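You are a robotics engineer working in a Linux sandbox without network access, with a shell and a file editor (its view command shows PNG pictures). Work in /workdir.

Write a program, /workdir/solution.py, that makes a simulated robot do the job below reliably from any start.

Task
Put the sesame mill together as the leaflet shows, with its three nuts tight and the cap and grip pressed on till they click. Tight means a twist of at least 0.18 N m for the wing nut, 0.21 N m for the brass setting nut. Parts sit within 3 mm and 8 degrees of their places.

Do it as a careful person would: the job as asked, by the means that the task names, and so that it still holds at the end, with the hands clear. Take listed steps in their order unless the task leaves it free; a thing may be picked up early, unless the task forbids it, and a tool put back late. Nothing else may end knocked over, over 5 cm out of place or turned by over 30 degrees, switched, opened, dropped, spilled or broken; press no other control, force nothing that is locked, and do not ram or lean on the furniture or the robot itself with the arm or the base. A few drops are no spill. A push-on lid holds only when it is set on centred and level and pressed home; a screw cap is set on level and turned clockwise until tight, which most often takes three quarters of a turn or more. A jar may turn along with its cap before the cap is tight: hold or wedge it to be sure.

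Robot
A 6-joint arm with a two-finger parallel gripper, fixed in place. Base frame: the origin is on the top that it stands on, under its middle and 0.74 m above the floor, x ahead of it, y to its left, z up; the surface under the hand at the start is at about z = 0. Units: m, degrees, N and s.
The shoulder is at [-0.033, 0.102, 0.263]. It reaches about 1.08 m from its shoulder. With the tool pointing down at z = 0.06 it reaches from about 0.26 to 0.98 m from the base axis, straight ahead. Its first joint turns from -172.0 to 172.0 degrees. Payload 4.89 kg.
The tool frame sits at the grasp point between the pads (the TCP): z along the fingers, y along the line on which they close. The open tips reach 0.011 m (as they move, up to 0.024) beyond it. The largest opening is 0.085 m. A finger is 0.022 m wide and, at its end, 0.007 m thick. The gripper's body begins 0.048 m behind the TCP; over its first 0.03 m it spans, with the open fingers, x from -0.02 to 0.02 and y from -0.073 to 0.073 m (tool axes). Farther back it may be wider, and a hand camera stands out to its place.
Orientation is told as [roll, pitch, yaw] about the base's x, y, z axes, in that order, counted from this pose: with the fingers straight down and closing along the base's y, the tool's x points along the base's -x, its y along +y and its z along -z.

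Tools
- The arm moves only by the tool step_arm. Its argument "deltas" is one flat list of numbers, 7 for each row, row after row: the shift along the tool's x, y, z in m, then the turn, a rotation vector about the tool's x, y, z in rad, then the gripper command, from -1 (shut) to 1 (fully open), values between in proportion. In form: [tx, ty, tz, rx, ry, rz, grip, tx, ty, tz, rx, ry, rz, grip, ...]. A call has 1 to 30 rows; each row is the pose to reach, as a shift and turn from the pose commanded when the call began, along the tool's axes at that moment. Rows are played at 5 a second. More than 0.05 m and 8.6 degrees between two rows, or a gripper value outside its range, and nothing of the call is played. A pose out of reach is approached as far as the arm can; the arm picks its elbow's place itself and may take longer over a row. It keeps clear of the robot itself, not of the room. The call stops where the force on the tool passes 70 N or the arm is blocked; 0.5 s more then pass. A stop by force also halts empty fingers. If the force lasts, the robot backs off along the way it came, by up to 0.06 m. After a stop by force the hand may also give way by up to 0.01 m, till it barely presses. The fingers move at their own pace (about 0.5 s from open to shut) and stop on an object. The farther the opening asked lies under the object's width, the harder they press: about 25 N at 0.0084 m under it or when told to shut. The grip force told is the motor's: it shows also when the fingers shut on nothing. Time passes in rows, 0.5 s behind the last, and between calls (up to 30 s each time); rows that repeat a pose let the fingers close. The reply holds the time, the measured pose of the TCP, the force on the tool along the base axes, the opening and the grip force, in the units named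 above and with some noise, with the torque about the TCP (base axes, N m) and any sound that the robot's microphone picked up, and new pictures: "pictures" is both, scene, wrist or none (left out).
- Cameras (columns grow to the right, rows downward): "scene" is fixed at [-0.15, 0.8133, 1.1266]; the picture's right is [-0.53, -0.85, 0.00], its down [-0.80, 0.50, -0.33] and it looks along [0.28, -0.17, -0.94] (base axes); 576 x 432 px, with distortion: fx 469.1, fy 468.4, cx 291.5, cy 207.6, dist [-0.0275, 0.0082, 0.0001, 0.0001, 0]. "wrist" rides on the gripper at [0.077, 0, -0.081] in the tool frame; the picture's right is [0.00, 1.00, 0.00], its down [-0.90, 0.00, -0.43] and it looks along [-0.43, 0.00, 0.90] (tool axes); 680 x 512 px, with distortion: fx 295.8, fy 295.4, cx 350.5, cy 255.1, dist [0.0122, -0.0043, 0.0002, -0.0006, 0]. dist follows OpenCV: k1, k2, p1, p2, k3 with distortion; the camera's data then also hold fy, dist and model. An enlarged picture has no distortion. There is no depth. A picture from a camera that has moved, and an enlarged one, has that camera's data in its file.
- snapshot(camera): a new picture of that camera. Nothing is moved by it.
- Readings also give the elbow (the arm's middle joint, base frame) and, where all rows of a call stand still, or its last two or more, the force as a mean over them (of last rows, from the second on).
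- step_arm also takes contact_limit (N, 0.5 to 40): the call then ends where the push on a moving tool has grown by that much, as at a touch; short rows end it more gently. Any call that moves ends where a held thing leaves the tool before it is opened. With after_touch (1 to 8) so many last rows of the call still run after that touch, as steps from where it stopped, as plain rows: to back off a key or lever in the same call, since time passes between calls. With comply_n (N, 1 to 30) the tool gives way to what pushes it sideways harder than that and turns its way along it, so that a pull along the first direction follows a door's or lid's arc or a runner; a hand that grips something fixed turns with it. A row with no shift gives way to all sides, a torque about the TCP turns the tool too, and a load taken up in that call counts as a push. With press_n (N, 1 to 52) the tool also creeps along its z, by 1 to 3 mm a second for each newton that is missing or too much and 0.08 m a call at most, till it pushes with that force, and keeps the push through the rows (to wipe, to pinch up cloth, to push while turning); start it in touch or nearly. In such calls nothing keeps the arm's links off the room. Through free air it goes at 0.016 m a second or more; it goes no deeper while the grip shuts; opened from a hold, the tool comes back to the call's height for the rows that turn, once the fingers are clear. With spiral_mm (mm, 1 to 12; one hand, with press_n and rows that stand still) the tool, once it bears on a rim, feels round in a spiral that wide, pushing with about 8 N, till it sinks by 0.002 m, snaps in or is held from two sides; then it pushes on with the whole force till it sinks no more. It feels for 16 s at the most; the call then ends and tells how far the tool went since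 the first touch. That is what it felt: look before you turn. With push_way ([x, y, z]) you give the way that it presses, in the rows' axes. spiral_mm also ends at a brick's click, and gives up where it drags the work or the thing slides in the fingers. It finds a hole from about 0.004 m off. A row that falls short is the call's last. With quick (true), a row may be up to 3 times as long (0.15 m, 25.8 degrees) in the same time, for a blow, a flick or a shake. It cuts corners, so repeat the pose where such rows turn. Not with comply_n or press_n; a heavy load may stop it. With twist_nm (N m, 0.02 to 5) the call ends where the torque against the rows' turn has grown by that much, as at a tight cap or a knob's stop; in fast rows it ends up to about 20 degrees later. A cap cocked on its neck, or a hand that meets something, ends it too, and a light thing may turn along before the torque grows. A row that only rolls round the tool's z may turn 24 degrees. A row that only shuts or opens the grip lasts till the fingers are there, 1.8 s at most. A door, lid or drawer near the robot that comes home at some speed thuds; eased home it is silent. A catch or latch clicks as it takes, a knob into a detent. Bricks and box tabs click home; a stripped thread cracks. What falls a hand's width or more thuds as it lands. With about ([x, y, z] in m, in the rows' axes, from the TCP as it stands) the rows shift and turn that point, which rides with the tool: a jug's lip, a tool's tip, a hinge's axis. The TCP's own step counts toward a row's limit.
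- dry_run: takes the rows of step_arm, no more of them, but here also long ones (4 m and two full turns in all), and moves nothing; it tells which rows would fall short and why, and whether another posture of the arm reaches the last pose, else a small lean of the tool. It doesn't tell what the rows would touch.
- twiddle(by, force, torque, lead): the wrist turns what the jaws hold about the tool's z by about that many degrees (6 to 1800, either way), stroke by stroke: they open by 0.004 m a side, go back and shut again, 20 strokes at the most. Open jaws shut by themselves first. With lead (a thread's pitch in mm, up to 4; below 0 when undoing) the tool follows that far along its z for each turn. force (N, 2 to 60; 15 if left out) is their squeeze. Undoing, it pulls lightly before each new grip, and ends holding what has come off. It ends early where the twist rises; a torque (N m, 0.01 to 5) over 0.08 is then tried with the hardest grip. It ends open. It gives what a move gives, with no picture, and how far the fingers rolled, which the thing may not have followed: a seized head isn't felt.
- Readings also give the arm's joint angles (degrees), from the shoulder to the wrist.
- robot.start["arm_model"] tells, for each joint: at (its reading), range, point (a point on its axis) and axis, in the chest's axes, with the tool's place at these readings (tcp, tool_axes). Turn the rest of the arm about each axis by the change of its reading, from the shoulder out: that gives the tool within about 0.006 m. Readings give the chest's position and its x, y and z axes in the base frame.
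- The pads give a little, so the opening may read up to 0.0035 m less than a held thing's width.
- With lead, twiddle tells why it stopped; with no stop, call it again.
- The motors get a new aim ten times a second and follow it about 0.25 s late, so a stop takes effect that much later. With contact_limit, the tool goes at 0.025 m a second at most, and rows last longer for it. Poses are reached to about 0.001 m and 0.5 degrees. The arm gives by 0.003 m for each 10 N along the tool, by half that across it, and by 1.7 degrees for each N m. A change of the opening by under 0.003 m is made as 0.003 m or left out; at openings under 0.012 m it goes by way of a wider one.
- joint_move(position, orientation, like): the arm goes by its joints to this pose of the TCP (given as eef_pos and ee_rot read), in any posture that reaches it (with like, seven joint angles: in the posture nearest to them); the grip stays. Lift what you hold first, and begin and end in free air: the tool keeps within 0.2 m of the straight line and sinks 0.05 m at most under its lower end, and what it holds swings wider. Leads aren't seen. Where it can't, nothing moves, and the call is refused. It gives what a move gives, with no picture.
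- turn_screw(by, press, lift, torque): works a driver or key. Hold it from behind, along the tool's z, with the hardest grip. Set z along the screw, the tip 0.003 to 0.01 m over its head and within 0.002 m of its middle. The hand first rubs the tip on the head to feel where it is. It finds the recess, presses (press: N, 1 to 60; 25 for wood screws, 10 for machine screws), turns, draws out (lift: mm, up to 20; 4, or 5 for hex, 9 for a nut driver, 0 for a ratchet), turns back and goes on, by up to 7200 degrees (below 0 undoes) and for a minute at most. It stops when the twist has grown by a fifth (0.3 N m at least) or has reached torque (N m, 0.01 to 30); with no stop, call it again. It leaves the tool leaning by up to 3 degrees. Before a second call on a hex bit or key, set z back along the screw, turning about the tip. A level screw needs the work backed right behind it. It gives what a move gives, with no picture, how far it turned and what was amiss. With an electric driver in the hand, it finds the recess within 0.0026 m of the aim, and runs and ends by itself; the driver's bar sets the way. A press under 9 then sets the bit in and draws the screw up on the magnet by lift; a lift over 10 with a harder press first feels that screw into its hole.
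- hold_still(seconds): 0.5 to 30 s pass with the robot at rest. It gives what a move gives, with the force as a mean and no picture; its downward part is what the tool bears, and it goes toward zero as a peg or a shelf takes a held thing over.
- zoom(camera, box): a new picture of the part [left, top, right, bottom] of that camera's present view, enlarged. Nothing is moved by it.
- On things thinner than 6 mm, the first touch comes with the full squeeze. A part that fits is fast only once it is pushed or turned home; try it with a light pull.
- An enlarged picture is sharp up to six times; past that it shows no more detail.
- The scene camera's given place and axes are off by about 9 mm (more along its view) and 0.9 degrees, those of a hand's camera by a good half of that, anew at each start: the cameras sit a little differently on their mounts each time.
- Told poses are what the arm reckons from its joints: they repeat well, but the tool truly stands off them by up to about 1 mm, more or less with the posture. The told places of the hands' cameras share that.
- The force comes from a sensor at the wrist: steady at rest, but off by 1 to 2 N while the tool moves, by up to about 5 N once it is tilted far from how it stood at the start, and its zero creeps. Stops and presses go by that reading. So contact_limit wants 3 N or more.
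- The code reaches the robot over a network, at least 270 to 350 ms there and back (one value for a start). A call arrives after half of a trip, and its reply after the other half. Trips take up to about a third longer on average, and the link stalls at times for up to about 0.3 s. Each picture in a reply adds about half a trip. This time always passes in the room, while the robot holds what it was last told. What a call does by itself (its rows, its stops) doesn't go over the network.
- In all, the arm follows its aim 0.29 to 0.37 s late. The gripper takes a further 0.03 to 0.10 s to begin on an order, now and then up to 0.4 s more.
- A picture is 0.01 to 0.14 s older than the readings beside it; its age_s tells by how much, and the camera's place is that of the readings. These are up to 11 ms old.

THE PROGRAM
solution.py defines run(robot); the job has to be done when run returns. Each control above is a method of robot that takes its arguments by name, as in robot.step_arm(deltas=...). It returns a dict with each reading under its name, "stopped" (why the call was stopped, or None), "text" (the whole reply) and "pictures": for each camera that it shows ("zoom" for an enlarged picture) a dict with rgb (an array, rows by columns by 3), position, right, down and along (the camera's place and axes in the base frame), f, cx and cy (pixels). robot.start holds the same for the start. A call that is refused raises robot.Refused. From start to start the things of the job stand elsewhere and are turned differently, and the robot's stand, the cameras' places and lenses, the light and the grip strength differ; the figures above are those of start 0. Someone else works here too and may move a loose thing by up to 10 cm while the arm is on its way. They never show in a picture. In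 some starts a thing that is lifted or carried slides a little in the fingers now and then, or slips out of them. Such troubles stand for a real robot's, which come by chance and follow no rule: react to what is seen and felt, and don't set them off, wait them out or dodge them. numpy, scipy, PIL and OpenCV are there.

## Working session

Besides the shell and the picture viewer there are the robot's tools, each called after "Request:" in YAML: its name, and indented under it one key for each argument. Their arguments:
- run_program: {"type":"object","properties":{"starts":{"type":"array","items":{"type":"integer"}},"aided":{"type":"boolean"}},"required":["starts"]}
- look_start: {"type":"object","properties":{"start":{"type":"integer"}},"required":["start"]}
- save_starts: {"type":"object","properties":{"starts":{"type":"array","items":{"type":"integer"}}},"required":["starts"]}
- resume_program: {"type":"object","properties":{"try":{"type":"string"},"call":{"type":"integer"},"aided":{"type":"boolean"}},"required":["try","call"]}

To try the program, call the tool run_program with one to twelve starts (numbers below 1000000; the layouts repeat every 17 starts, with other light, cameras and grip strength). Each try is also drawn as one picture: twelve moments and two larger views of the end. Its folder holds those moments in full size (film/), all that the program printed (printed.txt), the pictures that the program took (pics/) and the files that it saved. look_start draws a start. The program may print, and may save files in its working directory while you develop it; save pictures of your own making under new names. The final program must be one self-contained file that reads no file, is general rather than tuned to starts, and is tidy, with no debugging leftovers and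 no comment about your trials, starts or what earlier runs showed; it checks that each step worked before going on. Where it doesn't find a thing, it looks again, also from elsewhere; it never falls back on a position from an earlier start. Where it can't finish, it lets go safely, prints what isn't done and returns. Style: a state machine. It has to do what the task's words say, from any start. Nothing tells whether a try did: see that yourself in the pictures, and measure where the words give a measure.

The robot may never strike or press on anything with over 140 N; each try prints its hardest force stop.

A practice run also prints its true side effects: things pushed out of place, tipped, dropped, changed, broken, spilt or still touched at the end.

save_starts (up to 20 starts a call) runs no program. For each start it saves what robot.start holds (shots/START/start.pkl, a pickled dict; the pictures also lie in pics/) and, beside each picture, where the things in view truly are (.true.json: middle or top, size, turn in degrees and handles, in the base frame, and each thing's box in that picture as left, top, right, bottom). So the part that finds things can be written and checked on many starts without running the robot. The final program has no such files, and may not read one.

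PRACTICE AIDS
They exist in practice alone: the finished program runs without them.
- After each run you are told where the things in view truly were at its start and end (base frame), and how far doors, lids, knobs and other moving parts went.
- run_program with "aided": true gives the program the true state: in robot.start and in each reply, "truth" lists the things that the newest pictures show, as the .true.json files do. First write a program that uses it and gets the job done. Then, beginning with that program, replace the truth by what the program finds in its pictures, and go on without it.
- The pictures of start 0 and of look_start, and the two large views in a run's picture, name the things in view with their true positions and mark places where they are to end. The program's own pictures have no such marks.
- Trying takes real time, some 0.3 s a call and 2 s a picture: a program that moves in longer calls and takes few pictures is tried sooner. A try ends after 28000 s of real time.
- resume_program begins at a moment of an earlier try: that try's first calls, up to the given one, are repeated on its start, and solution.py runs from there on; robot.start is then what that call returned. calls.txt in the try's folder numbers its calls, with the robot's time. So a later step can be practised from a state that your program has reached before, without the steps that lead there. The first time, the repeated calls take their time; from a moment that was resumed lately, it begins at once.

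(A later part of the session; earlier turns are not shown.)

```bash
cd /workdir && sed -n 1,520p solution.py
```

```text
"""Puts the sesame mill together as its leaflet shows.

The hand's camera finds the mill and the parts by matching their edges. A state machine (Job, at the end) then takes
one part after the other, sets it in, fastens it and looks whether it sits right; after a setback it frees the hand,
looks for the part again and goes on.

Lengths are in mm and angles in degrees. A pose is a 4 x 4 matrix in the robot's base frame.
"""
from contextlib import suppress
from functools import cached_property, lru_cache
from itertools import product
from typing import NamedTuple

import cv2
import numpy as np
from scipy.optimize import least_squares
from scipy.spatial.distance import cdist
from scipy.spatial.transform import Rotation

# ---------------------------------------------------------------- poses

UP = np.array([0.0, 0.0, 1.0])
FINGERS_DOWN = np.diag([-1.0, 1.0, -1.0, 1.0])


def shift(x=0.0, y=0.0, z=0.0):
    pose = np.eye(4)
    pose[:3, 3] = x, y, z
    return pose


def turn(x=0.0, y=0.0, z=0.0):
    """The pose turned by this rotation vector."""
    pose = np.eye(4)
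    pose[:3, :3] = cv2.Rodrigues(np.radians([x, y, z], dtype=float))[0]
    return pose


def upright(x, y, z=0.0, yaw=0.0):
    return shift(x, y, z) @ turn(z=yaw)


def raised(pose, height):
    return shift(z=height) @ pose


def turned_about(point, *vector):
    return shift(*point) @ turn(*vector) @ shift(*np.negative(point))


def inverse(pose):
    back = np.eye(4)
    back[:3, :3] = pose[:3, :3].T
    back[:3, 3] = -pose[:3, :3].T @ pose[:3, 3]
    return back


def carry(pose, points):
    return np.asarray(points, float) @ pose[:3, :3].T + pose[:3, 3]


def turn_vector(pose):
    return np.degrees(Rotation.from_matrix(pose[:3, :3]).as_rotvec())


def yaw_of(pose):
    return np.degrees(np.arctan2(pose[1, 0], pose[0, 0]))


def tilt_of(pose):
    return np.degrees(np.arccos(np.clip(pose[2, 2], -1, 1)))


def wrap(angle, period=360.0):
    return (angle + period / 2) % period - period / 2


def heading(angle):
    return np.array([np.cos(np.radians(angle)), np.sin(np.radians(angle)), 0.0])


def bearing(vector):
    return np.degrees(np.arctan2(vector[1], vector[0]))


def length(vector):
    return np.linalg.norm(vector, axis=-1)


def apart(one, other):
    """Level distance between two poses."""
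    return length(one[:2, 3] - other[:2, 3])


# ---------------------------------------------------------------- shapes

def oblong(x0, x1, y0, y1):
    return [(x0, y0), (x1, y0), (x1, y1), (x0, y1)]


def hexagon(across_flats):
    return [tuple(heading(30 + 60 * k)[:2] * across_flats / np.sqrt(3)) for k in range(6)]


class Shape:
    """A thing's solid, and the edges that show in a picture of it, in its own frame (z up from its foot).

    period is the turn about z after which it looks the same; 0 for a round thing.
    """

    def __init__(self, pitch, period=0):
        self.pitch, self.period = pitch, period
        self.points, self.tangents = np.zeros((0, 3)), np.zeros((0, 3))
        self.lathes, self.blocks, self.walls = [], [], []

    def _add(self, points, tangents):
        self.points, self.tangents = np.vstack([self.points, points]), np.vstack([self.tangents, tangents])
        return self

    def ring(self, radius, z, at=(0, 0), span=(0, 360)):
        count = max(int(np.radians(span[1] - span[0]) * radius / self.pitch), int((span[1] - span[0]) / 30), 2)
        angle = np.radians(span[0] + (np.arange(count) + 0.5) * (span[1] - span[0]) / count)
        cos, sin = np.cos(angle), np.sin(angle)
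        return self._add(np.c_[at[0] + radius * cos, at[1] + radius * sin, z + 0 * cos], np.c_[-sin, cos, 0 * cos])

    def line(self, start, end, weight=1):
        start, span = np.array(start, float), np.subtract(end, start)
        count = max(round(weight * length(span) / self.pitch), 2)
        along = (np.arange(count)[:, None] + 0.5) / count
        return self._add(start + span * along, np.tile(span / length(span), (count, 1)))

    def outline(self, corners, z):
        for start, end in zip(corners, corners[1:] + corners[:1]):
            self.line((*start, z), (*end, z))
        return self

    def lathe(self, profile, at=(0, 0), bore=0.0, silhouette=True):
        """A turned solid; profile lists (radius, z) from the foot up, bore is a radius or such a list."""
        radii, heights = np.array(profile, float).T
        bores = np.array([(bore, 0)] if np.isscalar(bore) else bore, float).T
        self.lathes.append((np.array(at, float), radii, heights, bores))
        for (r0, z0), (r1, z1) in zip(profile, profile[1:]):
            if silhouette and z1 - z0 > 1:
                count = max(round((z1 - z0) / self.pitch), 2)
                for part in (np.arange(count) + 0.5) / count:
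                    self.walls.append((*at, r0 + (r1 - r0) * part, z0 + (z1 - z0) * part, (r1 - r0) / (z1 - z0)))
        return self

    def block(self, x0, x1, y0, y1, z0, z1):
        self.blocks.append((np.array([x0 + x1, y0 + y1, z0 + z1]) / 2, np.abs([x1 - x0, y1 - y0, z1 - z0]) / 2))
        return self

    def contains(self, points, skin=0.0):
        """Which points lie in the solid, at least skin under its surface."""
        inside = np.zeros(points.shape[:-1], bool)
        z = points[..., 2]
        for at, radii, heights, bores in self.lathes:
            radius = np.hypot(points[..., 0] - at[0], points[..., 1] - at[1])
            bore = np.interp(z, bores[1], bores[0])
            inside |= ((z > heights[0] + skin) & (z < heights[-1] - skin)
                       & (radius < np.interp(z, heights, radii) - skin) & ((radius > bore + skin) | (bore == 0)))
        for middle, half in self.blocks:
            inside |= (np.abs(points - middle) < half - skin).all(-1)
        return inside

    def edges(self, eye):
        """Points and directions of the fixed edges, and of the round walls' outlines as seen from eye."""
        if not self.walls:
            return self.points, self.tangents
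        x, y, radius, z, slope = np.array(self.walls).T
        cos = (radius + slope * (eye[2] - z)) / np.maximum(np.hypot(eye[0] - x, eye[1] - y), 1e-6)
        shown = np.abs(cos) < 0.95
        points, tangents = [self.points], [self.tangents]
        for side in (-1, 1):
            angle = np.arctan2(eye[1] - y, eye[0] - x) + side * np.arccos(np.clip(cos, -1, 1))
            points.append(np.c_[x + radius * np.cos(angle), y + radius * np.sin(angle), z][shown])
            tangents.append(np.c_[slope * np.cos(angle), slope * np.sin(angle), np.ones_like(z)][shown])
        return np.vstack(points), np.vstack(tangents)

    def from_above(self, pose):
        """The edges that show from straight above in this pose and run about level, in the pose's outer frame."""
        up = pose[2, :3]
        points, tangents = self.edges(1e5 * up + 1)
        covered = self.contains(points[:, None] + np.arange(1, 70)[:, None] * up, 0.45).any(1)
        shown = ~covered & (np.abs(tangents @ up) < 0.6 * length(tangents)) & (carry(pose, points)[:, 2] > 2)
        level = tangents[shown] @ pose[:3, :3].T * (1, 1, 0)
        return carry(pose, points[shown]), level / length(level)[:, None]

    @cached_property
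    def whole(self):
        """The same shape, with those edges too that tell which way up it lies."""
        whole = Shape(self.pitch, self.period)
        whole.blocks = self.blocks
        for at, radii, heights, bores in self.lathes:
            whole.lathe(list(zip(radii, heights)), at, bores.T)
            for radius, z in ((radii[0], heights[0]), (radii[-1], heights[-1])):
                whole.ring(radius - 0.2, z, at)
                if np.interp(z, bores[1], bores[0]):
                    whole.ring(np.interp(z, bores[1], bores[0]) + 0.4, z, at)
        new = cdist(whole.points, self.points).min(1) > max(self.pitch, 3 if self.period else 0)
        whole.points, whole.tangents = whole.points[new], whole.tangents[new]
        return whole._add(self.points, self.tangents)

    @cached_property
    def bounds(self):
        corners = [middle + side * half for middle, half in self.blocks for side in (-1, 1)]
        for at, radii, heights, _ in self.lathes:
            corners += [(*(at - radii.max()), heights[0]), (*(at + radii.max()), heights[-1])]
        return np.min(corners, 0), np.max(corners, 0)

    @property
    def middle(self):
        return np.mean(self.bounds, 0)

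    @cached_property
    def cloud(self):
        """Points all over the surface, for measuring clearances."""
        points = []
        for at, radii, heights, _ in self.lathes:
            for z in np.linspace(heights[0], heights[-1], int((heights[-1] - heights[0]) / 6) + 2):
                radius = np.interp(z, heights, radii)
                angles = np.linspace(0, 360, max(int(1.3 * radius), 8), endpoint=False)
                points += [heading(angle) * radius + (*at, z) for angle in angles]
        for middle, half in self.blocks:
            axes = [np.linspace(-size, size, int(size / 3) + 2) for size in half]
            grid = np.stack(np.meshgrid(*axes), -1).reshape(-1, 3)
            points += list(grid[(np.abs(grid) > half - 1e-6).any(1)] + middle)
        return np.array(points)

    @cached_property
    def corners(self):
        """The eight corners of each block."""
        return np.array([middle + half * list(product((-1, 1), repeat=3)) for middle, half in self.blocks])

    @cached_property
    def body(self):
        """Points inside the solid."""
        axes = [np.linspace(low, high, 19) for low, high in zip(*self.bounds)]
        grid = np.stack(np.meshgrid(*axes), -1).reshape(-1, 3)
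        return grid[self.contains(grid, 1.0)]

    def distances(self, points):
        """How far each point is from the blocks of this shape; below 0 inside one."""
        outs = [np.abs(points - middle) - half for middle, half in self.blocks]
        return np.min([length(np.maximum(out, 0)) + np.minimum(out.max(-1), 0) for out in outs], 0)


# The mill's frame lies on the table under the axle; the drawer goes in along +x.
PLATE_TOP, DECK_TOP, STUD_TOP, AXLE_TOP = 8.0, 54.0, 90.0, 168.5
DECK_SIDE, STUD_OFFSET, CRANK_THROW = 82.0, 64.0, 72.0


def mill_shape():
    shape = Shape(3.0, 360)
    shape.block(-49.5, 58, -66, 66, 46, DECK_TOP).block(-33.5, 42, -DECK_SIDE, DECK_SIDE, 46, DECK_TOP)
    shape.block(-124, 64, -60, 60, 0, PLATE_TOP)
    shape.lathe([(4, DECK_TOP), (4, AXLE_TOP)], silhouette=False).ring(3.1, AXLE_TOP)
    shape.line((-49.3, -64, 53.6), (-49.3, 64, 53.6)).line((57.8, -64, 53.6), (57.8, 64, 53.6))
    shape.line((-123.8, -58, 7.7), (-123.8, 58, 7.7))
    for side in (-1, 1):
        shape.block(-48, 56, 27 * side, 42 * side, PLATE_TOP, 46)
        for x in (-33.5, 42):
            shape.lathe([(16, 46), (16, DECK_TOP)], at=(x, 66 * side), silhouette=False)
        shape.lathe([(3, DECK_TOP), (3, STUD_TOP)], at=(0, STUD_OFFSET * side), silhouette=False)
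        shape.ring(4.75, 53.4, at=(0, 19 * side)).ring(2.2, STUD_TOP, at=(0, STUD_OFFSET * side))
        shape.line((-32, 81.9 * side, 53.6), (40, 81.9 * side, 53.6))
        shape.line((-118, 59.8 * side, 7.7), (-55, 59.8 * side, 7.7))
    return shape


def ring_shape(radius, bore, height, pitch=1.2):
    shape = Shape(pitch).lathe([(radius, 0), (radius, height)], bore=bore)
    return shape.ring(radius - 0.2, height - 0.1).ring(bore + 0.5, height - 0.2).ring(radius - 0.1, 0.1)


def drawer_shape():
    """Its frame lies under the middle of the box, with the handle toward -x."""
    shape = Shape(2.5, 360).block(-48, 48, -26, 26, 0, 4).block(-72, -48, -7, 7, 10, 31)
    for side in (-1, 1):
        shape.block(-48, 48, 22 * side, 26 * side, 0, 34).block(44 * side, 48 * side, -26, 26, 0, 34)
        shape.line((-45, 25.6 * side, 33.4), (45, 25.6 * side, 33.4))
        shape.line((-41, 22.2 * side, 33.4), (41, 22.2 * side, 33.4))
        shape.line((47.6 * side, -23, 33.4), (47.6 * side, 23, 33.4))
        shape.line((44.2 * side, -19, 33.4), (44.2 * side, 19, 33.4))
        shape.line((-70, 6.7 * side, 30.5), (-50, 6.7 * side, 30.5), weight=3)
        shape.line((-46, 25.8 * side, 0.3), (46, 25.8 * side, 0.3))
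    shape.line((-71.6, -5, 30.5), (-71.6, 5, 30.5), weight=3)
    for side in (-1, 1):
        shape.whole.line((47.6 * side, -23, 0.3), (47.6 * side, 23, 0.3))
        shape.whole.line((-70, 6.7 * side, 10.5), (-50, 6.7 * side, 10.5))
        for x, y, low, high in ((-71.6, 6.7, 12, 29), (-47.6, 25.6, 2, 32), (47.6, 25.6, 2, 32)):
            shape.whole.line((x, y * side, low), (x, y * side, high))
    return shape


def disc_shape():
    """Its flats face along y; only its top is ribbed."""
    shape = Shape(1.8, 180).lathe([(25, 0), (25, 11.8)], bore=8.7, silhouette=False).ring(8.9, 11.8)
    for side in (-1, 1):
        shape.block(20 * side, 26 * side, -10, 10, 0, 11.8)
        shape.ring(27.8, 11.8, span=(90 + 90 * side - 60, 90 + 90 * side + 60))
        shape.line((-12, 24.9 * side, 11.8), (12, 24.9 * side, 11.8))
        for angle in (54, 126):
            shape.line(heading(angle) * 11 * side + 11.8 * UP, heading(angle) * 26 * side + 11.8 * UP)
    shape.whole = Shape(1.8, 180).lathe([(25, 0), (25, 12.8)], bore=8.7, silhouette=False)
    shape.whole.blocks, shape.whole.walls = shape.blocks, Shape(1.8).lathe([(27.8, 0), (27.8, 11.8)]).walls
    shape.whole._add(np.vstack([shape.points, shape.points * (1, 1, 0)]), np.vstack([shape.tangents] * 2))
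    for x, y in product((-12.3, 12.3), (-25, 25)):
        shape.whole.line((x, y, 1), (x, y, 11))
    for angle, half, edge in product(range(-45, 46, 15), (0, 180), (-0.65, 0.65)):
        shape.whole.line(*carry(turn(z=angle + half), [(13, edge, 12.2), (23, edge, 12.2)]))
    return shape


def runner_shape():
    """Two flats of its hexagon face along x."""
    shape = Shape(1.6, 60).lathe([(28, 0), (28, 12)]).lathe([(10, 12), (10, 54)])
    shape.lathe([(7, 54), (7, 67)], bore=4.4, silhouette=False)
    shape.ring(27.8, 11.9).ring(9.8, 53.9).ring(4.7, 66.9).outline(hexagon(13.7), 66.9)
    for k in range(6):
        shape.ring(3.7, 11.9, at=heading(60 * k)[:2] * 15)
    return shape


def housing_shape():
    """Its ears lie along x."""
    shape = Shape(2.5, 180).lathe([(35, 0), (35, 31)], bore=[(30, 26), (18, 26.1)])
    shape.lathe([(22, 31), (22, 44)], bore=18).ring(21.8, 43.9).ring(18.2, 43.9).ring(34.8, 30.8)
    for side in (-1, 1):
        shape.block(35 * side, 75 * side, -11, 11, 0, 8).ring(3.8, 7.8, at=(STUD_OFFSET * side, 0))
        shape.line((74.8 * side, -5, 7.8), (74.8 * side, 5, 7.8))
        for edge in (-10.8, 10.8):
            shape.line((37 * side, edge, 7.8), (68 * side, edge, 7.8))
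    for side, edge in product((-1, 1), (-10.8, 10.8)):
        shape.whole.line((37 * side, edge, 0.2), (68 * side, edge, 0.2))
    return shape


def wing_nut_shape():
    """Its wings lie along x."""
    shape = Shape(0.9, 180).lathe([(7, 0), (7, 11)], bore=3.3).ring(6.8, 11).ring(3.9, 11)
    for side in (-1, 1):
        shape.block(6 * side, 12 * side, -1.7, 1.7, 3, 11).block(11 * side, 17 * side, -1.7, 1.7, 9, 19)
        shape.outline(oblong(11.4 * side, 16.2 * side, -1.5, 1.5), 19)
        for edge in (-1.6, 1.6):
            shape.line((7.2 * side, edge, 11.6), (11.2 * side, edge, 18.6))
    rim = [(7, 1.4), (11.8, 3), (16.9, 12), (15.8, 18.8)]
    for side, edge, ((x0, z0), (x1, z1)) in product((-1, 1), (-1.6, 1.6), zip(rim, rim[1:])):
        shape.whole.line((x0 * side, edge, z0), (x1 * side, edge, z1))
    return shape


def hopper_shape():
    shape = Shape(3.0).lathe([(25.5, 0), (25.5, 12), (45, 32)], bore=[(22.7, 12), (42, 32)], silhouette=False)
    return shape.ring(45, 32).ring(42, 32).ring(22.7, 12)


def crank_shape():
    """Its frame lies under the hub, with the arm along +x."""
    end = (CRANK_THROW, 0)
    shape = Shape(1.6, 360).lathe([(14, 0), (14, 12)], bore=8).block(13, 63, -7, 7, 2, 10)
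    shape.lathe([(10.5, 0), (10.5, 12)], at=end).lathe([(3.8, 12), (3.8, 24)], at=end, silhouette=False)
    shape.ring(13.8, 11.9).ring(10.3, 11.9, at=end).outline(hexagon(15.3), 11.9)
    shape.line((15, -6.6, 9.6), (61, -6.6, 9.6)).line((15, 6.6, 9.6), (61, 6.6, 9.6))
    for side in (-1, 1):
        shape.whole.line((15, 6.6 * side, 2.2), (61, 6.6 * side, 2.2))
        shape.whole.line((CRANK_THROW + 3.8 * side, 0, 13), (CRANK_THROW + 3.8 * side, 0, 23), weight=3)
    return shape


def cap_shape():
    shape = Shape(1.0).lathe([(8, 0), (8, 10), (7.2, 13.5), (4, 16)], bore=[(4.2, 9), (0, 9.1)])
    return shape.ring(4, 16).ring(7.9, 10).ring(7.9, 0.1)


def grip_shape():
    shape = Shape(1.5).lathe([(10.5, 0), (10.5, 13), (13.4, 23), (13.4, 28), (9.6, 35)], bore=[(4.2, 13), (0, 13.1)])
    shape.ring(9.6, 35).ring(13.4, 25).ring(10.4, 0.1).whole.ring(10.4, 13)
    return shape


def setting_nut_shape():
    shape = Shape(1.8).lathe([(9, 0), (9, 4)], silhouette=False).lathe([(15.9, 4), (15.9, 14)], bore=4.4)
    return shape.ring(15.7, 13.9).ring(4.9, 13.8).ring(15.8, 4.1)


MILL = mill_shape()
SHAPES = {
    'drawer': drawer_shape(), 'bush': ring_shape(8, 4.3, 13), 'disc': disc_shape(), 'runner': runner_shape(),
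    'housing': housing_shape(), 'spacer': ring_shape(8, 3.3, 12), 'wing nut': wing_nut_shape(),
    'hopper': hopper_shape(), 'crank': crank_shape(), 'collar': ring_shape(11, 4.4, 8),
    'nut': setting_nut_shape(), 'cap': cap_shape(), 'grip': grip_shape()}


def tip_reach(gap):
    """How far the fingertips stand beyond the TCP at this opening."""
    return np.sqrt(57.15 ** 2 - (gap / 2 - 6) ** 2) - 32.85


@lru_cache(maxsize=64)
def hand_shape(gap, whole=True):
    """The fingers at this opening in the tool frame; whole adds the body, the camera and the wrist."""
    shape, tip, half = Shape(3.0), tip_reach(gap), gap / 2
    for side in (-1, 1):
        shape.block(-11, 11, half * side, (half + 7.5) * side, tip - 38, tip)
        shape.block(-11, 11, half * side, (half + 14) * side, tip - 38, tip - 12)
        shape.block(-19, 19, half * side, (half + 31) * side, tip - 62, tip - 36)
        shape.block(-19, 19, 8 * side, (48 + gap / 3.4) * side, -52, -38)
        shape.block(-20, 20, 0, (62.5 + gap / 8.1) * side, -100, -48)
    if whole:
        shape.block(-38, 38, -38, 38, -150, -78).block(-62, 60, -22, 22, -150, -100)
        shape.block(55, 100, -24, 24, -125, -80).block(-55, 55, -55, 55, -300, -150)
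    return shape


# ---------------------------------------------------------------- seeing

CAMERA_MOUNT = shift(76.9, 0, -81.8) @ turn(y=-25.47) @ turn(z=90)
CAMERA_SIZE, CAMERA_CENTRE, CAMERA_FOCAL = np.array([680, 512]), np.array([350.5, 255.1]), 295.8
FINE_REACHES = 1.5, 0.8, 0.5

# Tints are log(red / green) and log(blue / green), counted from those of the table.
TINTS = {'table': (0, 0), 'wood': (0.065, -0.13), 'brass': (-0.03, -0.42), 'grey': (-0.18, 0.26), 'red': (0.72, 0.19),
         'blue': (-0.5, 0.67), 'orange': (0.4, -0.45), 'copper': (0.34, -0.23), 'green': (-0.7, 0.1)}
# Metals have a second tint: a glint on brass burns out two of the three channels, and steel mirrors the table.
METALS = {'brass': [TINTS['brass'], (-0.17, -0.15)], 'steel': [TINTS['grey'], TINTS['table']]}


def colour_miss(tint, colour):
    """How much farther the tint lies from this colour than from the nearest one."""
    own = METALS[colour] if colour in METALS else [TINTS[colour]]
    return length(tint - own).min() - length(tint - list(TINTS.values())).min()


def camera_pose(picture):
    pose = shift(*np.multiply(picture['position'], 1000))
    axes = np.array([picture['right'], picture['down'], picture['along']], float).T
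    pose[:3, :3] = Rotation.from_matrix(axes).as_matrix()
    return pose


class View:
    """A picture from the hand's camera, with the pose of the tool and the opening at that moment."""

    def __init__(self, picture, tool_position, gap, mount):
        self.rgb, self.gap, self.mount = picture['rgb'], gap, mount
        self.focal, self.centre = picture['f'], np.array([picture['cx'], picture['cy']])
        self.tool = camera_pose(picture) @ inverse(CAMERA_MOUNT)
        self.tool[:3, 3] = tool_position
        self.size = np.array(self.rgb.shape[1::-1])
        self.image = cv2.GaussianBlur(np.log(self.rgb.astype(np.float32) + 20), (0, 0), 0.8)
        self._fields = {}

    @property
    def camera(self):
        return self.tool @ self.mount

    @cached_property
    def clear(self):
        """1 where the picture is not covered by the fingers."""
        clear = np.ones(self.rgb.shape[:2], np.float32)
        signs = np.array(list(product((-1, 1), repeat=3)))
        for middle, half in hand_shape(self.gap, whole=False).blocks:
            corners = self.project(carry(self.tool, middle + signs * (half + 1.5))).clip(-5000, 5000)
            cv2.fillConvexPoly(clear, cv2.convexHull(corners.astype(np.int32)), 0.0)
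        return clear

    def project(self, points, mount=None):
        local = carry(inverse(self.tool @ (self.mount if mount is None else mount)), points)
        return local[..., :2] / np.maximum(local[..., 2:], 1.0) * self.focal + self.centre

    def scale(self, point):
        """Pixels to the mm at this point."""
        return self.focal / max(carry(inverse(self.camera), point)[2], 20.0)

    def frames(self, pixels, border=3):
        return ((pixels > border) & (pixels < self.size - 1 - border)).all(-1)

    def hidden(self, points, solids):
        """Which points lie out of the picture, or behind the fingers or one of the (shape, pose) solids."""
        rays = self.camera[:3, 3] - points
        steps = np.r_[np.arange(1, 12), np.arange(12, 40, 2), np.arange(40, 260, 4)]
        steps = np.minimum(steps[None, :], 0.9 * length(rays)[:, None])
        samples = points[:, None] + (rays / length(rays)[:, None])[:, None] * steps[..., None]
        hidden = ~self.frames(self.project(points))
        for shape, pose in [(hand_shape(self.gap, whole=False), self.tool), *solids]:
            local = carry(inverse(pose), samples)
            low, high = shape.bounds
            near = ((local > low) & (local < high)).all(-1)
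            inside = np.zeros_like(near)
            inside[near] = shape.contains(local[near], 0.45)
            hidden |= inside.any(1)
        return hidden

    def edges(self, shape, pose, solids=()):
        """The shape's edge points that show here (own frame), and their unit normals in the picture."""
        points, tangents = shape.edges(carry(inverse(pose), self.camera[:3, 3]))
        shown = ~self.hidden(carry(pose, points), [(shape, pose), *solids])
        points, tangents = points[shown], tangents[shown]
        along = self.project(carry(pose, points + 0.1 * tangents)) - self.project(carry(pose, points))
        return points, along[:, ::-1] * (-1, 1) / (length(along)[:, None] + 1e-9)

    def field(self, blur):
        blur = round(max(blur, 0.5) * 2) / 2
        if blur not in self._fields:
            self._fields[blur] = edge_field(self.image, blur)
        return self._fields[blur]

    def nearest_edges(self, pixels, normals, reach):
        """For each pixel the best edge within reach along its normal: how far off it is, and its strength."""
        offsets = np.arange(-np.ceil(reach) - 1.5, np.ceil(reach) + 1.6, 0.5)
        along = normals[:, ::-1] * (-1, 1)
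        grid = (pixels[:, None, None] + normals[:, None, None] * offsets[None, :, None, None]
                + along[:, None, None] * np.array([-1.5, 0, 1.5])[None, None, :, None])
        grid = grid.reshape(len(pixels), -1, 2).astype(np.float32)
        values = cv2.remap(self.image, grid[..., 0], grid[..., 1], cv2.INTER_CUBIC, borderMode=cv2.BORDER_REPLICATE)
        values = values.reshape(len(pixels), len(offsets), 3, 3).mean(2)
        slope = length(values[:, 2:] - values[:, :-2])
        before, here, after, offsets = slope[:, :-2], slope[:, 1:-1], slope[:, 2:], offsets[2:-2]
        peaks = np.where((here >= before) & (here > after), here, 0)
```

```bash
cd /workdir && sed -n 520,1060p solution.py
```

```text
        peaks = np.where((here >= before) & (here > after), here, 0)
        best = np.argmax(np.sqrt(peaks) * np.exp(-0.8 * (offsets / reach) ** 2), 1)
        rows = np.arange(len(pixels))
        a, b, c = before[rows, best], here[rows, best], after[rows, best]
        return offsets[best] + np.clip(0.25 * (a - c) / np.minimum(a - 2 * b + c, -1e-9), -0.5, 0.5), peaks[rows, best]

    def tints(self, points):
        """The tints at these points; not a number where the picture doesn't show them or is burnt out."""
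        pixels = self.project(points)
        x, y = np.moveaxis(np.round(pixels).astype(int).clip(0, self.size - 1), -1, 0)
        logs = np.log(self.rgb[y, x] + 8.0)
        shown = self.frames(pixels) & (self.clear[y, x] > 0) & (self.rgb[y, x].max(-1) < 252)
        return np.where(shown[..., None], logs[..., ::2] - logs[..., 1:2], np.nan)


def median_tint(views, points, least=0.0, solids=()):
    """The tint at those points that the solids don't hide; None unless the pictures show the least share of them."""
    tints = np.vstack([view.tints(points[~view.hidden(points, solids)] if solids else points) for view in views])
    shown = ~np.isnan(tints[:, 0])
    return np.median(tints[shown], 0) if shown.sum() > least * len(shown) else None


def edge_field(image, blur):
    """For each pixel, how surely an edge runs there, times the cosine and sine of twice its normal's angle."""
    dx = cv2.Sobel(image, cv2.CV_32F, 1, 0, scale=1 / 8)
    dy = cv2.Sobel(image, cv2.CV_32F, 0, 1, scale=1 / 8)
    xx, yy, xy = (np.einsum('ijk,ijk->ij', a, b) for a, b in ((dx, dx), (dy, dy), (dx, dy)))
    field = np.dstack([xx - yy, 2 * xy]) / (xx + yy + 0.05 ** 2)[..., None]
    return cv2.GaussianBlur(field, (0, 0), blur)


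def doubled(normals):
    return np.c_[normals[:, 0] ** 2 - normals[:, 1] ** 2, 2 * normals[:, 0] * normals[:, 1]]


def scan(views, shape, pose, reach, turns=(0,), solids=(), axes=None):
    """The pose whose edges match best on a grid of shifts along two axes (level ones if left out) and of turns."""
    axes = np.eye(3)[:2] if axes is None else np.array(axes)
    step = max(reach / 16, 0.4)
    grid = np.arange(-reach, reach + step / 2, step)
    shifts = np.stack(np.meshgrid(grid, grid), -1).reshape(-1, 2) @ axes
    best, best_score = pose, -np.inf
    for angle in turns:
        turned, total, count = turned_about(pose[:3, 3], 0, 0, angle) @ pose, np.zeros(len(shifts)), 0
        for view in views:
            points, normals = view.edges(shape, turned, solids)
            pixels = view.project(carry(turned, points)[None] + shifts[:, None]).astype(np.float32)
            if len(points):
                field = view.field(0.6 * step * view.scale(pose[:3, 3]))
                found = cv2.remap(field, pixels[..., 0], pixels[..., 1], cv2.INTER_LINEAR)
                total, count = total + np.einsum('ijk,jk->i', found, doubled(normals)), count + len(points)
        if total.max() / max(count, 30) > best_score:
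            best, best_score = shift(*shifts[total.argmax()]) @ turned, total.max() / max(count, 30)
    return best


def edge_score(view, shape, pose, solids):
    """How well the shape's edges match the picture in this pose."""
    points, normals = view.edges(shape, pose, solids)
    x, y = np.round(view.project(carry(pose, points))).astype(int).T
    return np.sum(view.field(0.4 * view.scale(pose[:3, 3]))[y, x] * doubled(normals)) / max(len(points), 30)


def refine(views, shape, model, leeway, reaches=FINE_REACHES, solids=()):
    """Fits a model's numbers to the shape's edges, and tells the share of edge points that then lie on an edge.

    model(numbers) gives the shape's pose and the camera's mount (None: as it is); the numbers start at 0
    and are expected to stay within their leeway.
    """
    numbers, leeway, share = np.zeros(len(leeway)), np.array(leeway, float), 0.0
    for reach in reaches:
        pose, mount = model(numbers)
        pairs, expected = [], 0
        for view in views:
            points, normals = view.edges(shape, pose, solids)
            if len(points):
                pixels, scale = view.project(carry(pose, points), mount), view.scale(pose[:3, 3])
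                offsets, strength = view.nearest_edges(pixels, normals, max(reach * scale, 1.5))
                good, spread = strength > 0.025, max(reach * scale / 3, 0.5)
                targets = pixels + normals * offsets[:, None]
                pairs.append((view, points[good], targets[good], normals[good] / spread))
                expected += len(points)
        if sum(len(pair[1]) for pair in pairs) < 12:
            return numbers, 0.0

        def misses(trial):
            pose, mount = model(trial)
            return np.concatenate([((view.project(carry(pose, points), mount) - targets) * normals).sum(1)
                                   for view, points, targets, normals in pairs])

        def residuals(trial):
            miss = misses(trial)
            return np.r_[np.sign(miss) * np.sqrt(np.log1p(miss ** 2)), trial / leeway]

        numbers = least_squares(residuals, numbers, max_nfev=12, xtol=1e-4, ftol=1e-4).x
        share = np.sum(np.abs(misses(numbers)) < 1.8) / expected
    return numbers, share


def yaw_period(shape, pose):
    """The turn about the vertical after which the shape looks the same in this pose; 0 if it always does."""
    return shape.period if abs(pose[2, 2]) > 0.97 else 360


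def fit(views, shape, pose, reach, twist=0, solids=(), rise=0.01, sway=0.01):
    """Where a thing lies near pose, and how well it matches there.

    It is sought within reach and twist, and may stand higher or lower by about rise, and tilt by about sway.
    """
    period = yaw_period(shape, pose)
    pose = scan(views, shape, pose, reach, np.linspace(-twist, twist, twist + 1) if period else (0,), solids)

    def model(n):
        return shift(*n[:3]) @ turned_about(carry(pose, shape.middle), *n[3:]) @ pose, None

    leeway = 3, 3, rise, sway, sway, 10 if period else 0.01
    numbers, share = refine(views, shape, model, leeway, (5, 3.5, 2.3) * (sway > 1) + FINE_REACHES, solids)
    return model(numbers)[0], share


class Match(NamedTuple):
    """How well a thing in this pose fits some pictures: merit counts the strength of the edges as well."""
    pose: np.ndarray
    share: float
    merit: float


def match(views, shape, pose, reach, solids, **leeway):
    pose, share = fit(views, shape, pose, reach, 4, solids, **leeway)
    return Match(pose, share, share * np.mean([edge_score(view, shape, pose, solids) for view in views]))


def best_first(matches):
    return sorted(matches, key=lambda found: -found.merit)


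class Plan:
    """Pictures laid onto level planes, on a grid in the frame of origin, to search for a shape's level edges."""

    def __init__(self, views, origin, x_range, y_range, cell=1.0, margin=0.0):
        self.views, self.origin, self.cell = views, origin, cell
        self.xs, self.ys = (np.arange(low - margin, high + margin, cell) for low, high in (x_range, y_range))
        self.within = np.outer(self.ys == self.ys.clip(*y_range), self.xs == self.xs.clip(*x_range))
        self._layers = {}

    def free_cells(self, solids):
        """The cells within the ranges where none of the (shape, pose) solids stands."""
        covered, size = np.zeros(self.within.shape, np.uint8), round(9 / self.cell)
        for shape, pose in solids:
            points = carry(inverse(self.origin) @ pose, shape.cloud)
            cells = (points[np.abs(points[:, 2] - 16) < 15, :2] - (self.xs[0], self.ys[0])) / self.cell
            for x, y in np.unique(np.round(cells).astype(int), axis=0):
                cv2.circle(covered, (int(x), int(y)), size // 4, 1, -1)
        covered = cv2.morphologyEx(covered, cv2.MORPH_CLOSE, np.ones((size, size)))
        outlines, _ = cv2.findContours(covered, cv2.RETR_EXTERNAL, cv2.CHAIN_APPROX_SIMPLE)
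        return self.within & (cv2.drawContours(covered, outlines, -1, 1, -1) == 0)

    def warp(self, view, image, z):
        lens = np.array([[view.focal, 0, view.centre[0]], [0, view.focal, view.centre[1]], [0, 0, 1]])
        grid = np.array([[self.cell, 0, self.xs[0]], [0, self.cell, self.ys[0]], [0, 0, z], [0, 0, 1]])
        mapping = lens @ (inverse(view.camera) @ self.origin)[:3] @ grid
        return cv2.warpPerspective(image, mapping, (len(self.xs), len(self.ys)),
                                   flags=cv2.INTER_LINEAR | cv2.WARP_INVERSE_MAP)

    def layer(self, z):
        """The edge field at this height, as a mean over the pictures that show each cell."""
        if z not in self._layers:
            total, count = 0.0, 0.0
            for view in self.views:
                shown = cv2.erode(self.warp(view, view.clear, z), np.ones((5, 5))) > 0.99
                total = total + edge_field(self.warp(view, view.image, z), 0.7) * shown[..., None]
                count = count + shown
            self._layers[z] = total / np.maximum(count, 1)[..., None].astype(np.float32)
        return self._layers[z]

    def matches(self, shape, rest, count, free=None):
        """The poses, rest shifted and turned level, where the shape's edges match best on the free cells."""
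        rest = shift(*-carry(rest, shape.middle)[:2]) @ rest
        (points, tangents), period = shape.from_above(rest), yaw_period(shape, rest)
        radius = length(points[:, :2]).max()
        pool = int(np.clip(radius / self.cell / 14, 1, 8))
        cell, heights = self.cell * pool, 2 * np.round(points[:, 2] / 2)
        half, steps = int(radius / cell) + 2, int(np.ceil(np.radians(period) * radius / (1.5 * cell))) or 1
        layers = {z: np.pad(cv2.blur(self.layer(z), (pool | 1, pool | 1))[::pool, ::pool] * (pool | 1) ** 0.6,
                            ((half, half), (half, half), (0, 0))).transpose(2, 0, 1).copy() for z in set(heights)}
        xs, ys = self.xs[::pool], self.ys[::pool]
        best, best_yaw = np.full((len(ys), len(xs)), -1.0, np.float32), np.zeros((len(ys), len(xs)))
        for yaw in np.arange(steps) * period / steps:
            cells = np.round(carry(turn(z=yaw), points)[:, :2] / cell).astype(int) + half
            score = np.zeros_like(best)
            for (x, y), z, weights in zip(cells, heights, -doubled(carry(turn(z=yaw), tangents)) / len(points)):
                for layer, weight in zip(layers[z], weights):
                    cv2.scaleAdd(layer[y:y + len(ys), x:x + len(xs)], weight, score, score)
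            best_yaw[score > best] = yaw
            best = np.maximum(best, score)
        if free is not None:
            best[~free[::pool, ::pool]] = -1
        found = []
        while len(found) < count and best.max() > 0.03:
            y, x = np.unravel_index(best.argmax(), best.shape)
            found.append(self.origin @ upright(xs[x], ys[y], 0, best_yaw[y, x]) @ rest)
            cv2.circle(best, (int(x), int(y)), int(max(10, radius / 3) / cell), -1.0, -1)
        return found


# ---------------------------------------------------------------- moving

FIRST_AXIS, SHOULDER_HEIGHT, WRIST_OFFSET = np.array([60.0, 0, 0]), 263.0, 133.7
UPPER_ARM, FOREARM, WRIST_LINK, WRIST_TO_TCP, ARM_RADIUS = 425.0, 392.0, 100.0, 242.0, 60.0
SHUT, FULL_OPENING, ROLL_LIMIT, FOLD_LIMIT, HOVER, TRAVEL_HEIGHT = 0.0, 85.0, 168.0, 48.0, 40.0, 250.0


class Setback(Exception):
    """A step did not go as it should."""


def posture(tool):
    """For a pose of the tool: the first joint, the last joint, and the way from the shoulder to the wrist."""
    wrist = tool[:3, 3] - WRIST_TO_TCP * tool[:3, 2] - FIRST_AXIS
    first = bearing(wrist) - np.degrees(np.arcsin(min(WRIST_OFFSET / length(wrist[:2]), 1)))
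    across = heading(first + 90)
    outward = np.cross(tool[:3, 2], across)
    outward /= length(outward) + 1e-9
    roll = np.degrees(np.arctan2(tool[:3, 1] @ outward, -tool[:3, 0] @ outward))
    return first, roll, wrist - WRIST_LINK * outward - WRIST_OFFSET * across - SHOULDER_HEIGHT * UP


def wrist_roll(start, goal):
    """About how far the tool rolls between two poses, going the way round that the last joint allows."""
    (first0, roll0, _), (first1, roll1, _) = posture(start), posture(goal)
    return roll1 - roll0 - wrap(first1 - first0)


def upper_arm_rise(way):
    """The upper arm's angle over the level, for this way from the shoulder to the wrist."""
    stretch = length(way)
    bend = (UPPER_ARM ** 2 + stretch ** 2 - FOREARM ** 2) / (2 * UPPER_ARM * stretch)
    return np.arcsin(way[2] / stretch) + np.arccos(np.clip(bend, -1, 1))


def reach_error(tool):
    """0 where the arm has room for this pose; 1 where it is too far out, -1 where it is too near the robot."""
    first, _, way = posture(tool)
    if length(way) > UPPER_ARM + FOREARM - 12:
        return 1
    return -1 if way @ heading(first) < 0 or length(way) < 163 or np.degrees(upper_arm_rise(way)) > 103 else 0


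def forearm(tool):
    """Points along the middle of the forearm and the wrist's housings, for this pose of the tool."""
    first, _, way = posture(tool)
    shoulder, rise, across = FIRST_AXIS + SHOULDER_HEIGHT * UP, upper_arm_rise(way), heading(first + 90)
    elbow, end = shoulder + UPPER_ARM * (np.cos(rise) * heading(first) + np.sin(rise) * UP), shoulder + way
    bend, wrist = end + WRIST_OFFSET * across, carry(tool, (0, 0, -WRIST_TO_TCP))
    links = (elbow, end, 14), (end - 30 * across, bend, 6), (bend, wrist, 4)
    return np.vstack([np.linspace(*link) for link in links])


def wrist_is_free(tool):
    """Whether the last joint is within its range, and the hand is not folded against the forearm."""
    first, roll, _ = posture(tool)
    return abs(roll) < ROLL_LIMIT and abs(tool[:3, 2] @ heading(first + 90)) < np.sin(np.radians(FOLD_LIMIT))


def reachable(tool):
    return reach_error(tool) == 0 and wrist_is_free(tool)


def within_reach(tool):
    """The pose, moved toward or away from the robot until the arm has room to spare."""
    outward = heading(bearing(tool[:3, 3] - FIRST_AXIS))
    for _ in range(60):
        error = reach_error(shift(*(10 * outward)) @ tool) + reach_error(shift(*(-10 * outward)) @ tool)
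        if not error:
            break
        tool = shift(*(-5 * np.sign(error) * outward)) @ tool
    return tool


def hand_at(position, yaw, lean=0.0, toward=0.0):
    """The tool with its fingers down, or leaning so that they point toward that bearing."""
    return shift(*position) @ turn(*(heading(toward - 90) * lean)) @ turn(z=yaw) @ FINGERS_DOWN


def swing_between(one, other):
    """The rotation vector that takes one direction into the other."""
    swing = np.cross(one, other)
    return swing * np.degrees(np.arctan2(length(swing), one @ other)) / (length(swing) + 1e-12)


def waypoints(start, goal, level=False):
    """The way from one pose in free air to another, over everything on the table; level keeps a held part so."""
    def climb(pose):
        reach = length((pose[:3, 3] - FIRST_AXIS)[:2])
        inward = heading(bearing(pose[:3, 3] - FIRST_AXIS)) * (np.clip(reach, 500, 720) - reach)
        top, lean = shift(*inward) @ raised(pose, max(TRAVEL_HEIGHT - pose[2, 3], 0)), swing_between(pose[:3, 2], -UP)
        straight = [turned_about(top[:3, 3], *lean) @ top] if length(lean) > 35 and not level else []
        leaning = [within_reach(top)] if wrist_is_free(top) or not straight else []
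        return [within_reach(raised(pose, max(115 - pose[2, 3], 0))), *leaning, *straight]

    up, down = climb(start), climb(goal)[::-1]
    swing = -wrist_roll(up[-1], down[0])
    swing += wrap(yaw_of(goal @ inverse(start)) - swing)
    parts = np.linspace(0, 1, int(abs(swing) / 23.5) + 2)[1:-1] if level else []
    across = [within_reach(shift(*((1 - part) * up[-1] + part * down[0])[:3, 3]) @ turn(z=swing * part)
                           @ shift(*-start[:3, 3]) @ start) for part in parts]
    return [*up, *across, *down, goal]


def clearance(tool, gap, cloud):
    return hand_shape(round(gap)).distances(carry(inverse(tool), cloud)).min(initial=np.inf)


def approach(tool, endwise=False):
    """Poses from over a hold down to it.

    The last stretch runs in the plane of the pads, at a low angle along the fingers. Endwise it always runs along the
    fingers, and is long enough to get them in under an overhang.
    """
    back = UP - tool[2, 1] * tool[:3, 1]
    back *= (15 + 10 * abs(tool[2, 1])) / length(back)
    if endwise or abs(tool[2, 0]) > 0.7:
        back = -(35 if endwise else 25) * tool[:3, 2]
    return [shift(*(back + HOVER * UP)) @ tool, shift(*back) @ tool, tool]


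def free_space(tool, gap, cloud, away=HOVER * UP):
    """How clear hand and arm stay on a straight stretch away from this pose."""
    near, links = cloud[length(cloud[:, :2] - tool[:2, 3]) < 290], forearm(tool)
    by_the_arm = min(cdist(links, cloud[cloud[:, 2] > 45]).min(), links[:, 2].min() - 45) - ARM_RADIUS
    near = near[hand_shape(round(gap)).distances(carry(inverse(shift(*away / 2) @ tool), near)) < HOVER]
    return min(by_the_arm, *(clearance(shift(*part * away) @ tool, gap, near) for part in np.linspace(0, 1, 8)))


def room(tool, gap, cloud, endwise=False):
    """The free space on the way to a hold and from it; below 0 where the hand can't get there."""
    way = approach(tool, endwise)
    if (clearance(tool, gap, cloud[length(cloud - tool[:3, 3]) < 70]) < 0
            or not all(map(reachable, way)) or abs(posture(tool)[1]) > ROLL_LIMIT - 6):
        return -1.0
    away = (way[1] - tool)[:3, 3] if endwise else HOVER * UP
    return min(free_space(way[1], gap, cloud), free_space(tool, gap, cloud, away))


class Arm:
    """The robot's controls, with the commanded pose kept track of."""

    def __init__(self, robot):
        self.robot, self.mount, self.clicks = robot, CAMERA_MOUNT, 0
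        self._read(robot.start)
        self.aim, self.opening, self.exact = self.pose, self.gap, False

    def _read(self, reply):
        self.reply, self.stopped = reply, reply['stopped']
        self.pose = shift(*np.multiply(reply['eef_pos'], 1000))
        self.pose[:3, :3] = Rotation.from_euler('xyz', reply['ee_rot'], degrees=True).as_matrix()
        self.pose = self.pose @ FINGERS_DOWN
        self.gap = reply['finger_gap'] * 1000
        self.force, self.twist = np.array(reply['contact_force']), -self.pose[:3, 2] @ reply['torque']
        self.clicks += sum(line.startswith('heard') and ('snap' in line or 'click' in line)
                           for line in reply['text'].splitlines())

    def _deltas(self, poses, openings):
        deltas = []
        for pose, opening in zip(poses, openings):
            step = inverse(self.aim) @ pose
            deltas += [*step[:3, 3] / 1000, *np.radians(turn_vector(step)),
                       np.clip(2 * opening / FULL_OPENING - 1, -1, 1)]
        return [float(value) for value in deltas]

    def play(self, poses, openings=None, **options):
        """One call through these poses; tells whether it ran to its end."""
        openings = [self.opening] * len(poses) if openings is None else openings
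        self._read(self.robot.step_arm(deltas=self._deltas(poses, openings), **options))
        self.opening = openings[-1]
        fell_short = 'out of reach' in self.reply['text']
        if fell_short or 'press_n' in options:
            self.aim = self.pose
        else:
            self.aim = poses[-1] if self.stopped is None else self._nearest([self.aim, *poses])
        ended = self.stopped is None and not fell_short
        self.exact &= ended and 'press_n' not in options
        return ended

    def _nearest(self, poses):
        """The place on the way through these poses that the tool has got to."""
        way = [start @ shift(*(part * step[:3, 3])) @ turn(*(part * turn_vector(step)))
               for start, step in ((start, inverse(start) @ end) for start, end in zip(poses, poses[1:]))
               for part in np.linspace(0, 1, 25)]
        return min(way, key=lambda pose: np.sum(((pose - self.pose) * (57, 57, 57, 1)) ** 2))

    def route(self, start, goal, step):
        """Poses on the straight way to goal."""
        swing, expected = swing_between(start[:3, 2], goal[:3, 2]), wrist_roll(start, goal)
        roll = expected + wrap(yaw_of(inverse(turn(*swing) @ start) @ goal) - expected)
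        way = goal[:3, 3] - start[:3, 3]
        only_rolls = length(way) < 0.01 and length(swing) < 0.01
        turning = np.hypot(roll, length(swing)) / (20 if only_rolls else 8)
        count = int(np.ceil(max(length(way) / step, turning, 1)))
        origin = shift(*-start[:3, 3]) @ start
        return [shift(*(start[:3, 3] + way * part)) @ turn(*(swing * part)) @ origin @ turn(z=roll * part)
                for part in np.arange(1, count + 1) / count]

    def move(self, *goals, opening=None, step=45.0, rest=0, **options):
        """Goes through the goals on straight lines; tells whether it got there."""
        poses, start = [], self.aim
        for goal in goals:
            poses, start = poses + self.route(start, goal, step), goal
        poses += [start] * rest
        if opening is not None:
            self.opening = opening
        calls = -(-len(poses) // 30)
        size = -(-len(poses) // calls)
        return all(self.play(poses[first:first + size], **options) for first in range(0, len(poses), size))

    def go(self, *goals, roughly=False, **options):
        """A move through free air; roughly lets it end where the arm's reach does."""
        if not self.move(*goals, **options) and (self.stopped or not roughly):
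            raise Setback('the arm was stopped on its way: ' + str(self.stopped or 'out of reach'))

    def can_go(self, *goals):
        """Asks the robot whether it can follow the straight lines through these goals."""
        poses, start = [], self.aim
        for goal in goals:
            way = self.route(start, goal, 45.0)
            if not all(map(wrist_is_free, way)):
                return False
            poses, start = poses + way[:0:-8][::-1] + way[:len(way) == 1], goal
        return 'fall short' not in self.robot.dry_run(deltas=self._deltas(poses, [self.opening] * len(poses)))['text']

    def sync(self):
        """In free air: makes the commanded pose exactly known again after a stop."""
        if not self.exact:
            angles = Rotation.from_matrix((self.aim @ FINGERS_DOWN)[:3, :3]).as_euler('xyz', degrees=True)
            with suppress(self.robot.Refused):
                self._read(self.robot.joint_move(position=(self.aim[:3, 3] / 1000).tolist(),
                                                 orientation=angles.tolist(), like=self.reply['joint angles']))
                self.exact = self.stopped is None

    def land(self, goal):
        """Comes to rest at goal; the joints stick in short moves, so a miss is mended by a new run-up."""
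        self.go(goal, rest=2)
        for attempt in range(3):
            if apart(self.pose, goal) < 0.5:
                return
            aside = shift(*(heading(bearing(goal[:3, 3] - FIRST_AXIS) + 60 + 120 * attempt) * 7 + 3 * UP)) @ goal
            self.go(aside, aside, goal, rest=3)

    def wait(self, seconds=0.5):
        self._read(self.robot.hold_still(seconds=seconds))

    def set_opening(self, opening):
        self.play([self.aim] * 2, [opening] * 2)

    def look(self, point=None, radius=None):
        """A picture of what lies within radius of point; of the camera's whole field if they are left out."""
        low, high = np.zeros(2), CAMERA_SIZE
        if point is not None:
            local = carry(inverse(self.pose @ self.mount), point)
            depth = max(local[2], 30.0)
            half = np.minimum(max(CAMERA_FOCAL * radius / depth, 43) * CAMERA_SIZE / CAMERA_SIZE[1], CAMERA_SIZE / 2)
            middle = np.clip(local[:2] / depth * CAMERA_FOCAL + CAMERA_CENTRE, half, CAMERA_SIZE - half)
            low, high = middle - half, middle + half
        reply = self.robot.zoom(camera='wrist', box=[int(value) for value in (*low, *high)])
        return View(reply['pictures']['zoom'], self.pose[:3, 3], self.gap, self.mount)


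# ---------------------------------------------------------------- the bench

def green_spots(rgb, camera, focal, centre):
    """Where on the table the large green patches of a picture lie, the largest first."""
    red, green, blue = cv2.split(cv2.GaussianBlur(rgb, (0, 0), 1).astype(np.float32) + 4)
    mask = ((green > 1.3 * red) & (green > 1.03 * blue)).astype(np.uint8)
    _, _, stats, middles = cv2.connectedComponentsWithStats(cv2.morphologyEx(mask, cv2.MORPH_OPEN, np.ones((3, 3))))
    spots = []
    for area, middle in sorted(zip(stats[1:, cv2.CC_STAT_AREA], map(tuple, middles[1:])), reverse=True):
        ray = camera[:3, :3] @ (*((middle - centre) / focal), 1)
        depth = (35 - camera[2, 3]) / min(ray[2], -1e-3)
        spot = camera[:3, 3] + depth * ray
        if area * (depth / focal) ** 2 > 2500 and 250 < length(spot[:2]) < 1000:
            spots.append(spot)
    return spots


def calibrate(views, mill):
    """The mill's pose and the camera's true mount, from pictures of the mill at different turns of the wrist."""
    marks = np.array([(x, y, DECK_TOP) for x in (-45, 55) for y in (-80, 80)])
    pixels = [view.project(carry(fit([view], MILL, mill, 24, 3, rise=5)[0], marks)) for view in views]
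    leeway = np.array([20, 20, 0.02, 5, 6, 6, 6, 1, 1, 1])

    def model(n):
        return shift(*n[:3]) @ mill @ turn(z=n[3]), CAMERA_MOUNT @ shift(*n[4:7]) @ turn(*n[7:])

    def residuals(n):
        pose, mount = model(n)
        return np.r_[np.ravel([view.project(carry(pose, marks), mount) - seen for view, seen in zip(views, pixels)]),
                     n / leeway]

    rough = least_squares(residuals, np.zeros(10), loss='soft_l1', f_scale=2).x
    for view in views:
        view.mount = model(rough)[1]
    numbers, share = refine(views, MILL, lambda n: model(rough + n), leeway, (2.5, 1.5, 0.8, 0.6))
    return *model(rough + numbers), share


def leaflet_shape():
    """A board that leans back; its frame lies at the middle of its front edge."""
    shape = Shape(3.0)
    for z in range(0, 265, 15):
        shape.block(z / 2, 193, -210, 210, z, z + 15)
    return shape


LEAFLET = leaflet_shape()
# Where a loose part may come to lie, in the mill's frame: the height, and the ranges of x and y.
TABLE = 0.0, (-380, 300), (-520, 520)
FLOORS = [TABLE, (PLATE_TOP, (-124, 64), (-60, 60)), (DECK_TOP, (-50, 58), (-DECK_SIDE, DECK_SIDE))]
# The room in front of the plate that the drawer and the hand need.
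DRAWER_LANE = Shape(3.0).block(-159, -124, -30, 30, 7, 200).block(-195, -124, -45, 45, 17, 200)


def find_leaflet(view, mill, table_tint):
    """Where the leaflet stands behind the mill: the place with paper within its outline and wood round it."""
    rim = [(y, 8) for y in range(-195, 196, 15)] + [(y, z) for y in (-202, 202) for z in range(15, 90, 10)]
    within = np.array([(0.6 * z, y, z) for y, z in rim])
    without = np.array([(-8, y, 0) if z == 8 else (0.6 * z, y * 1.1, z) for y, z in rim])
    shifts = np.stack(np.meshgrid(np.arange(70, 300, 6), np.arange(-240, 240, 8), 0), -1).reshape(-1, 1, 3)

    def paper(points, yaw):
        tints = view.tints(carry(mill, carry(turn(z=yaw), points) + shifts)) - table_tint
        return np.nan_to_num(np.clip((tints[..., 1] - tints[..., 0]) / 0.22 - 1, -1, 1)).sum(1)

    yaws = np.arange(-20, 21, 2)
    scores = np.array([paper(within, yaw) - paper(without, yaw) for yaw in yaws])
    turned, shifted = np.unravel_index(scores.argmax(), scores.shape)
    return mill @ upright(*shifts[shifted, 0], yaws[turned])


class Bench:
    """What is known of where things are, and the looking that finds it out."""
```

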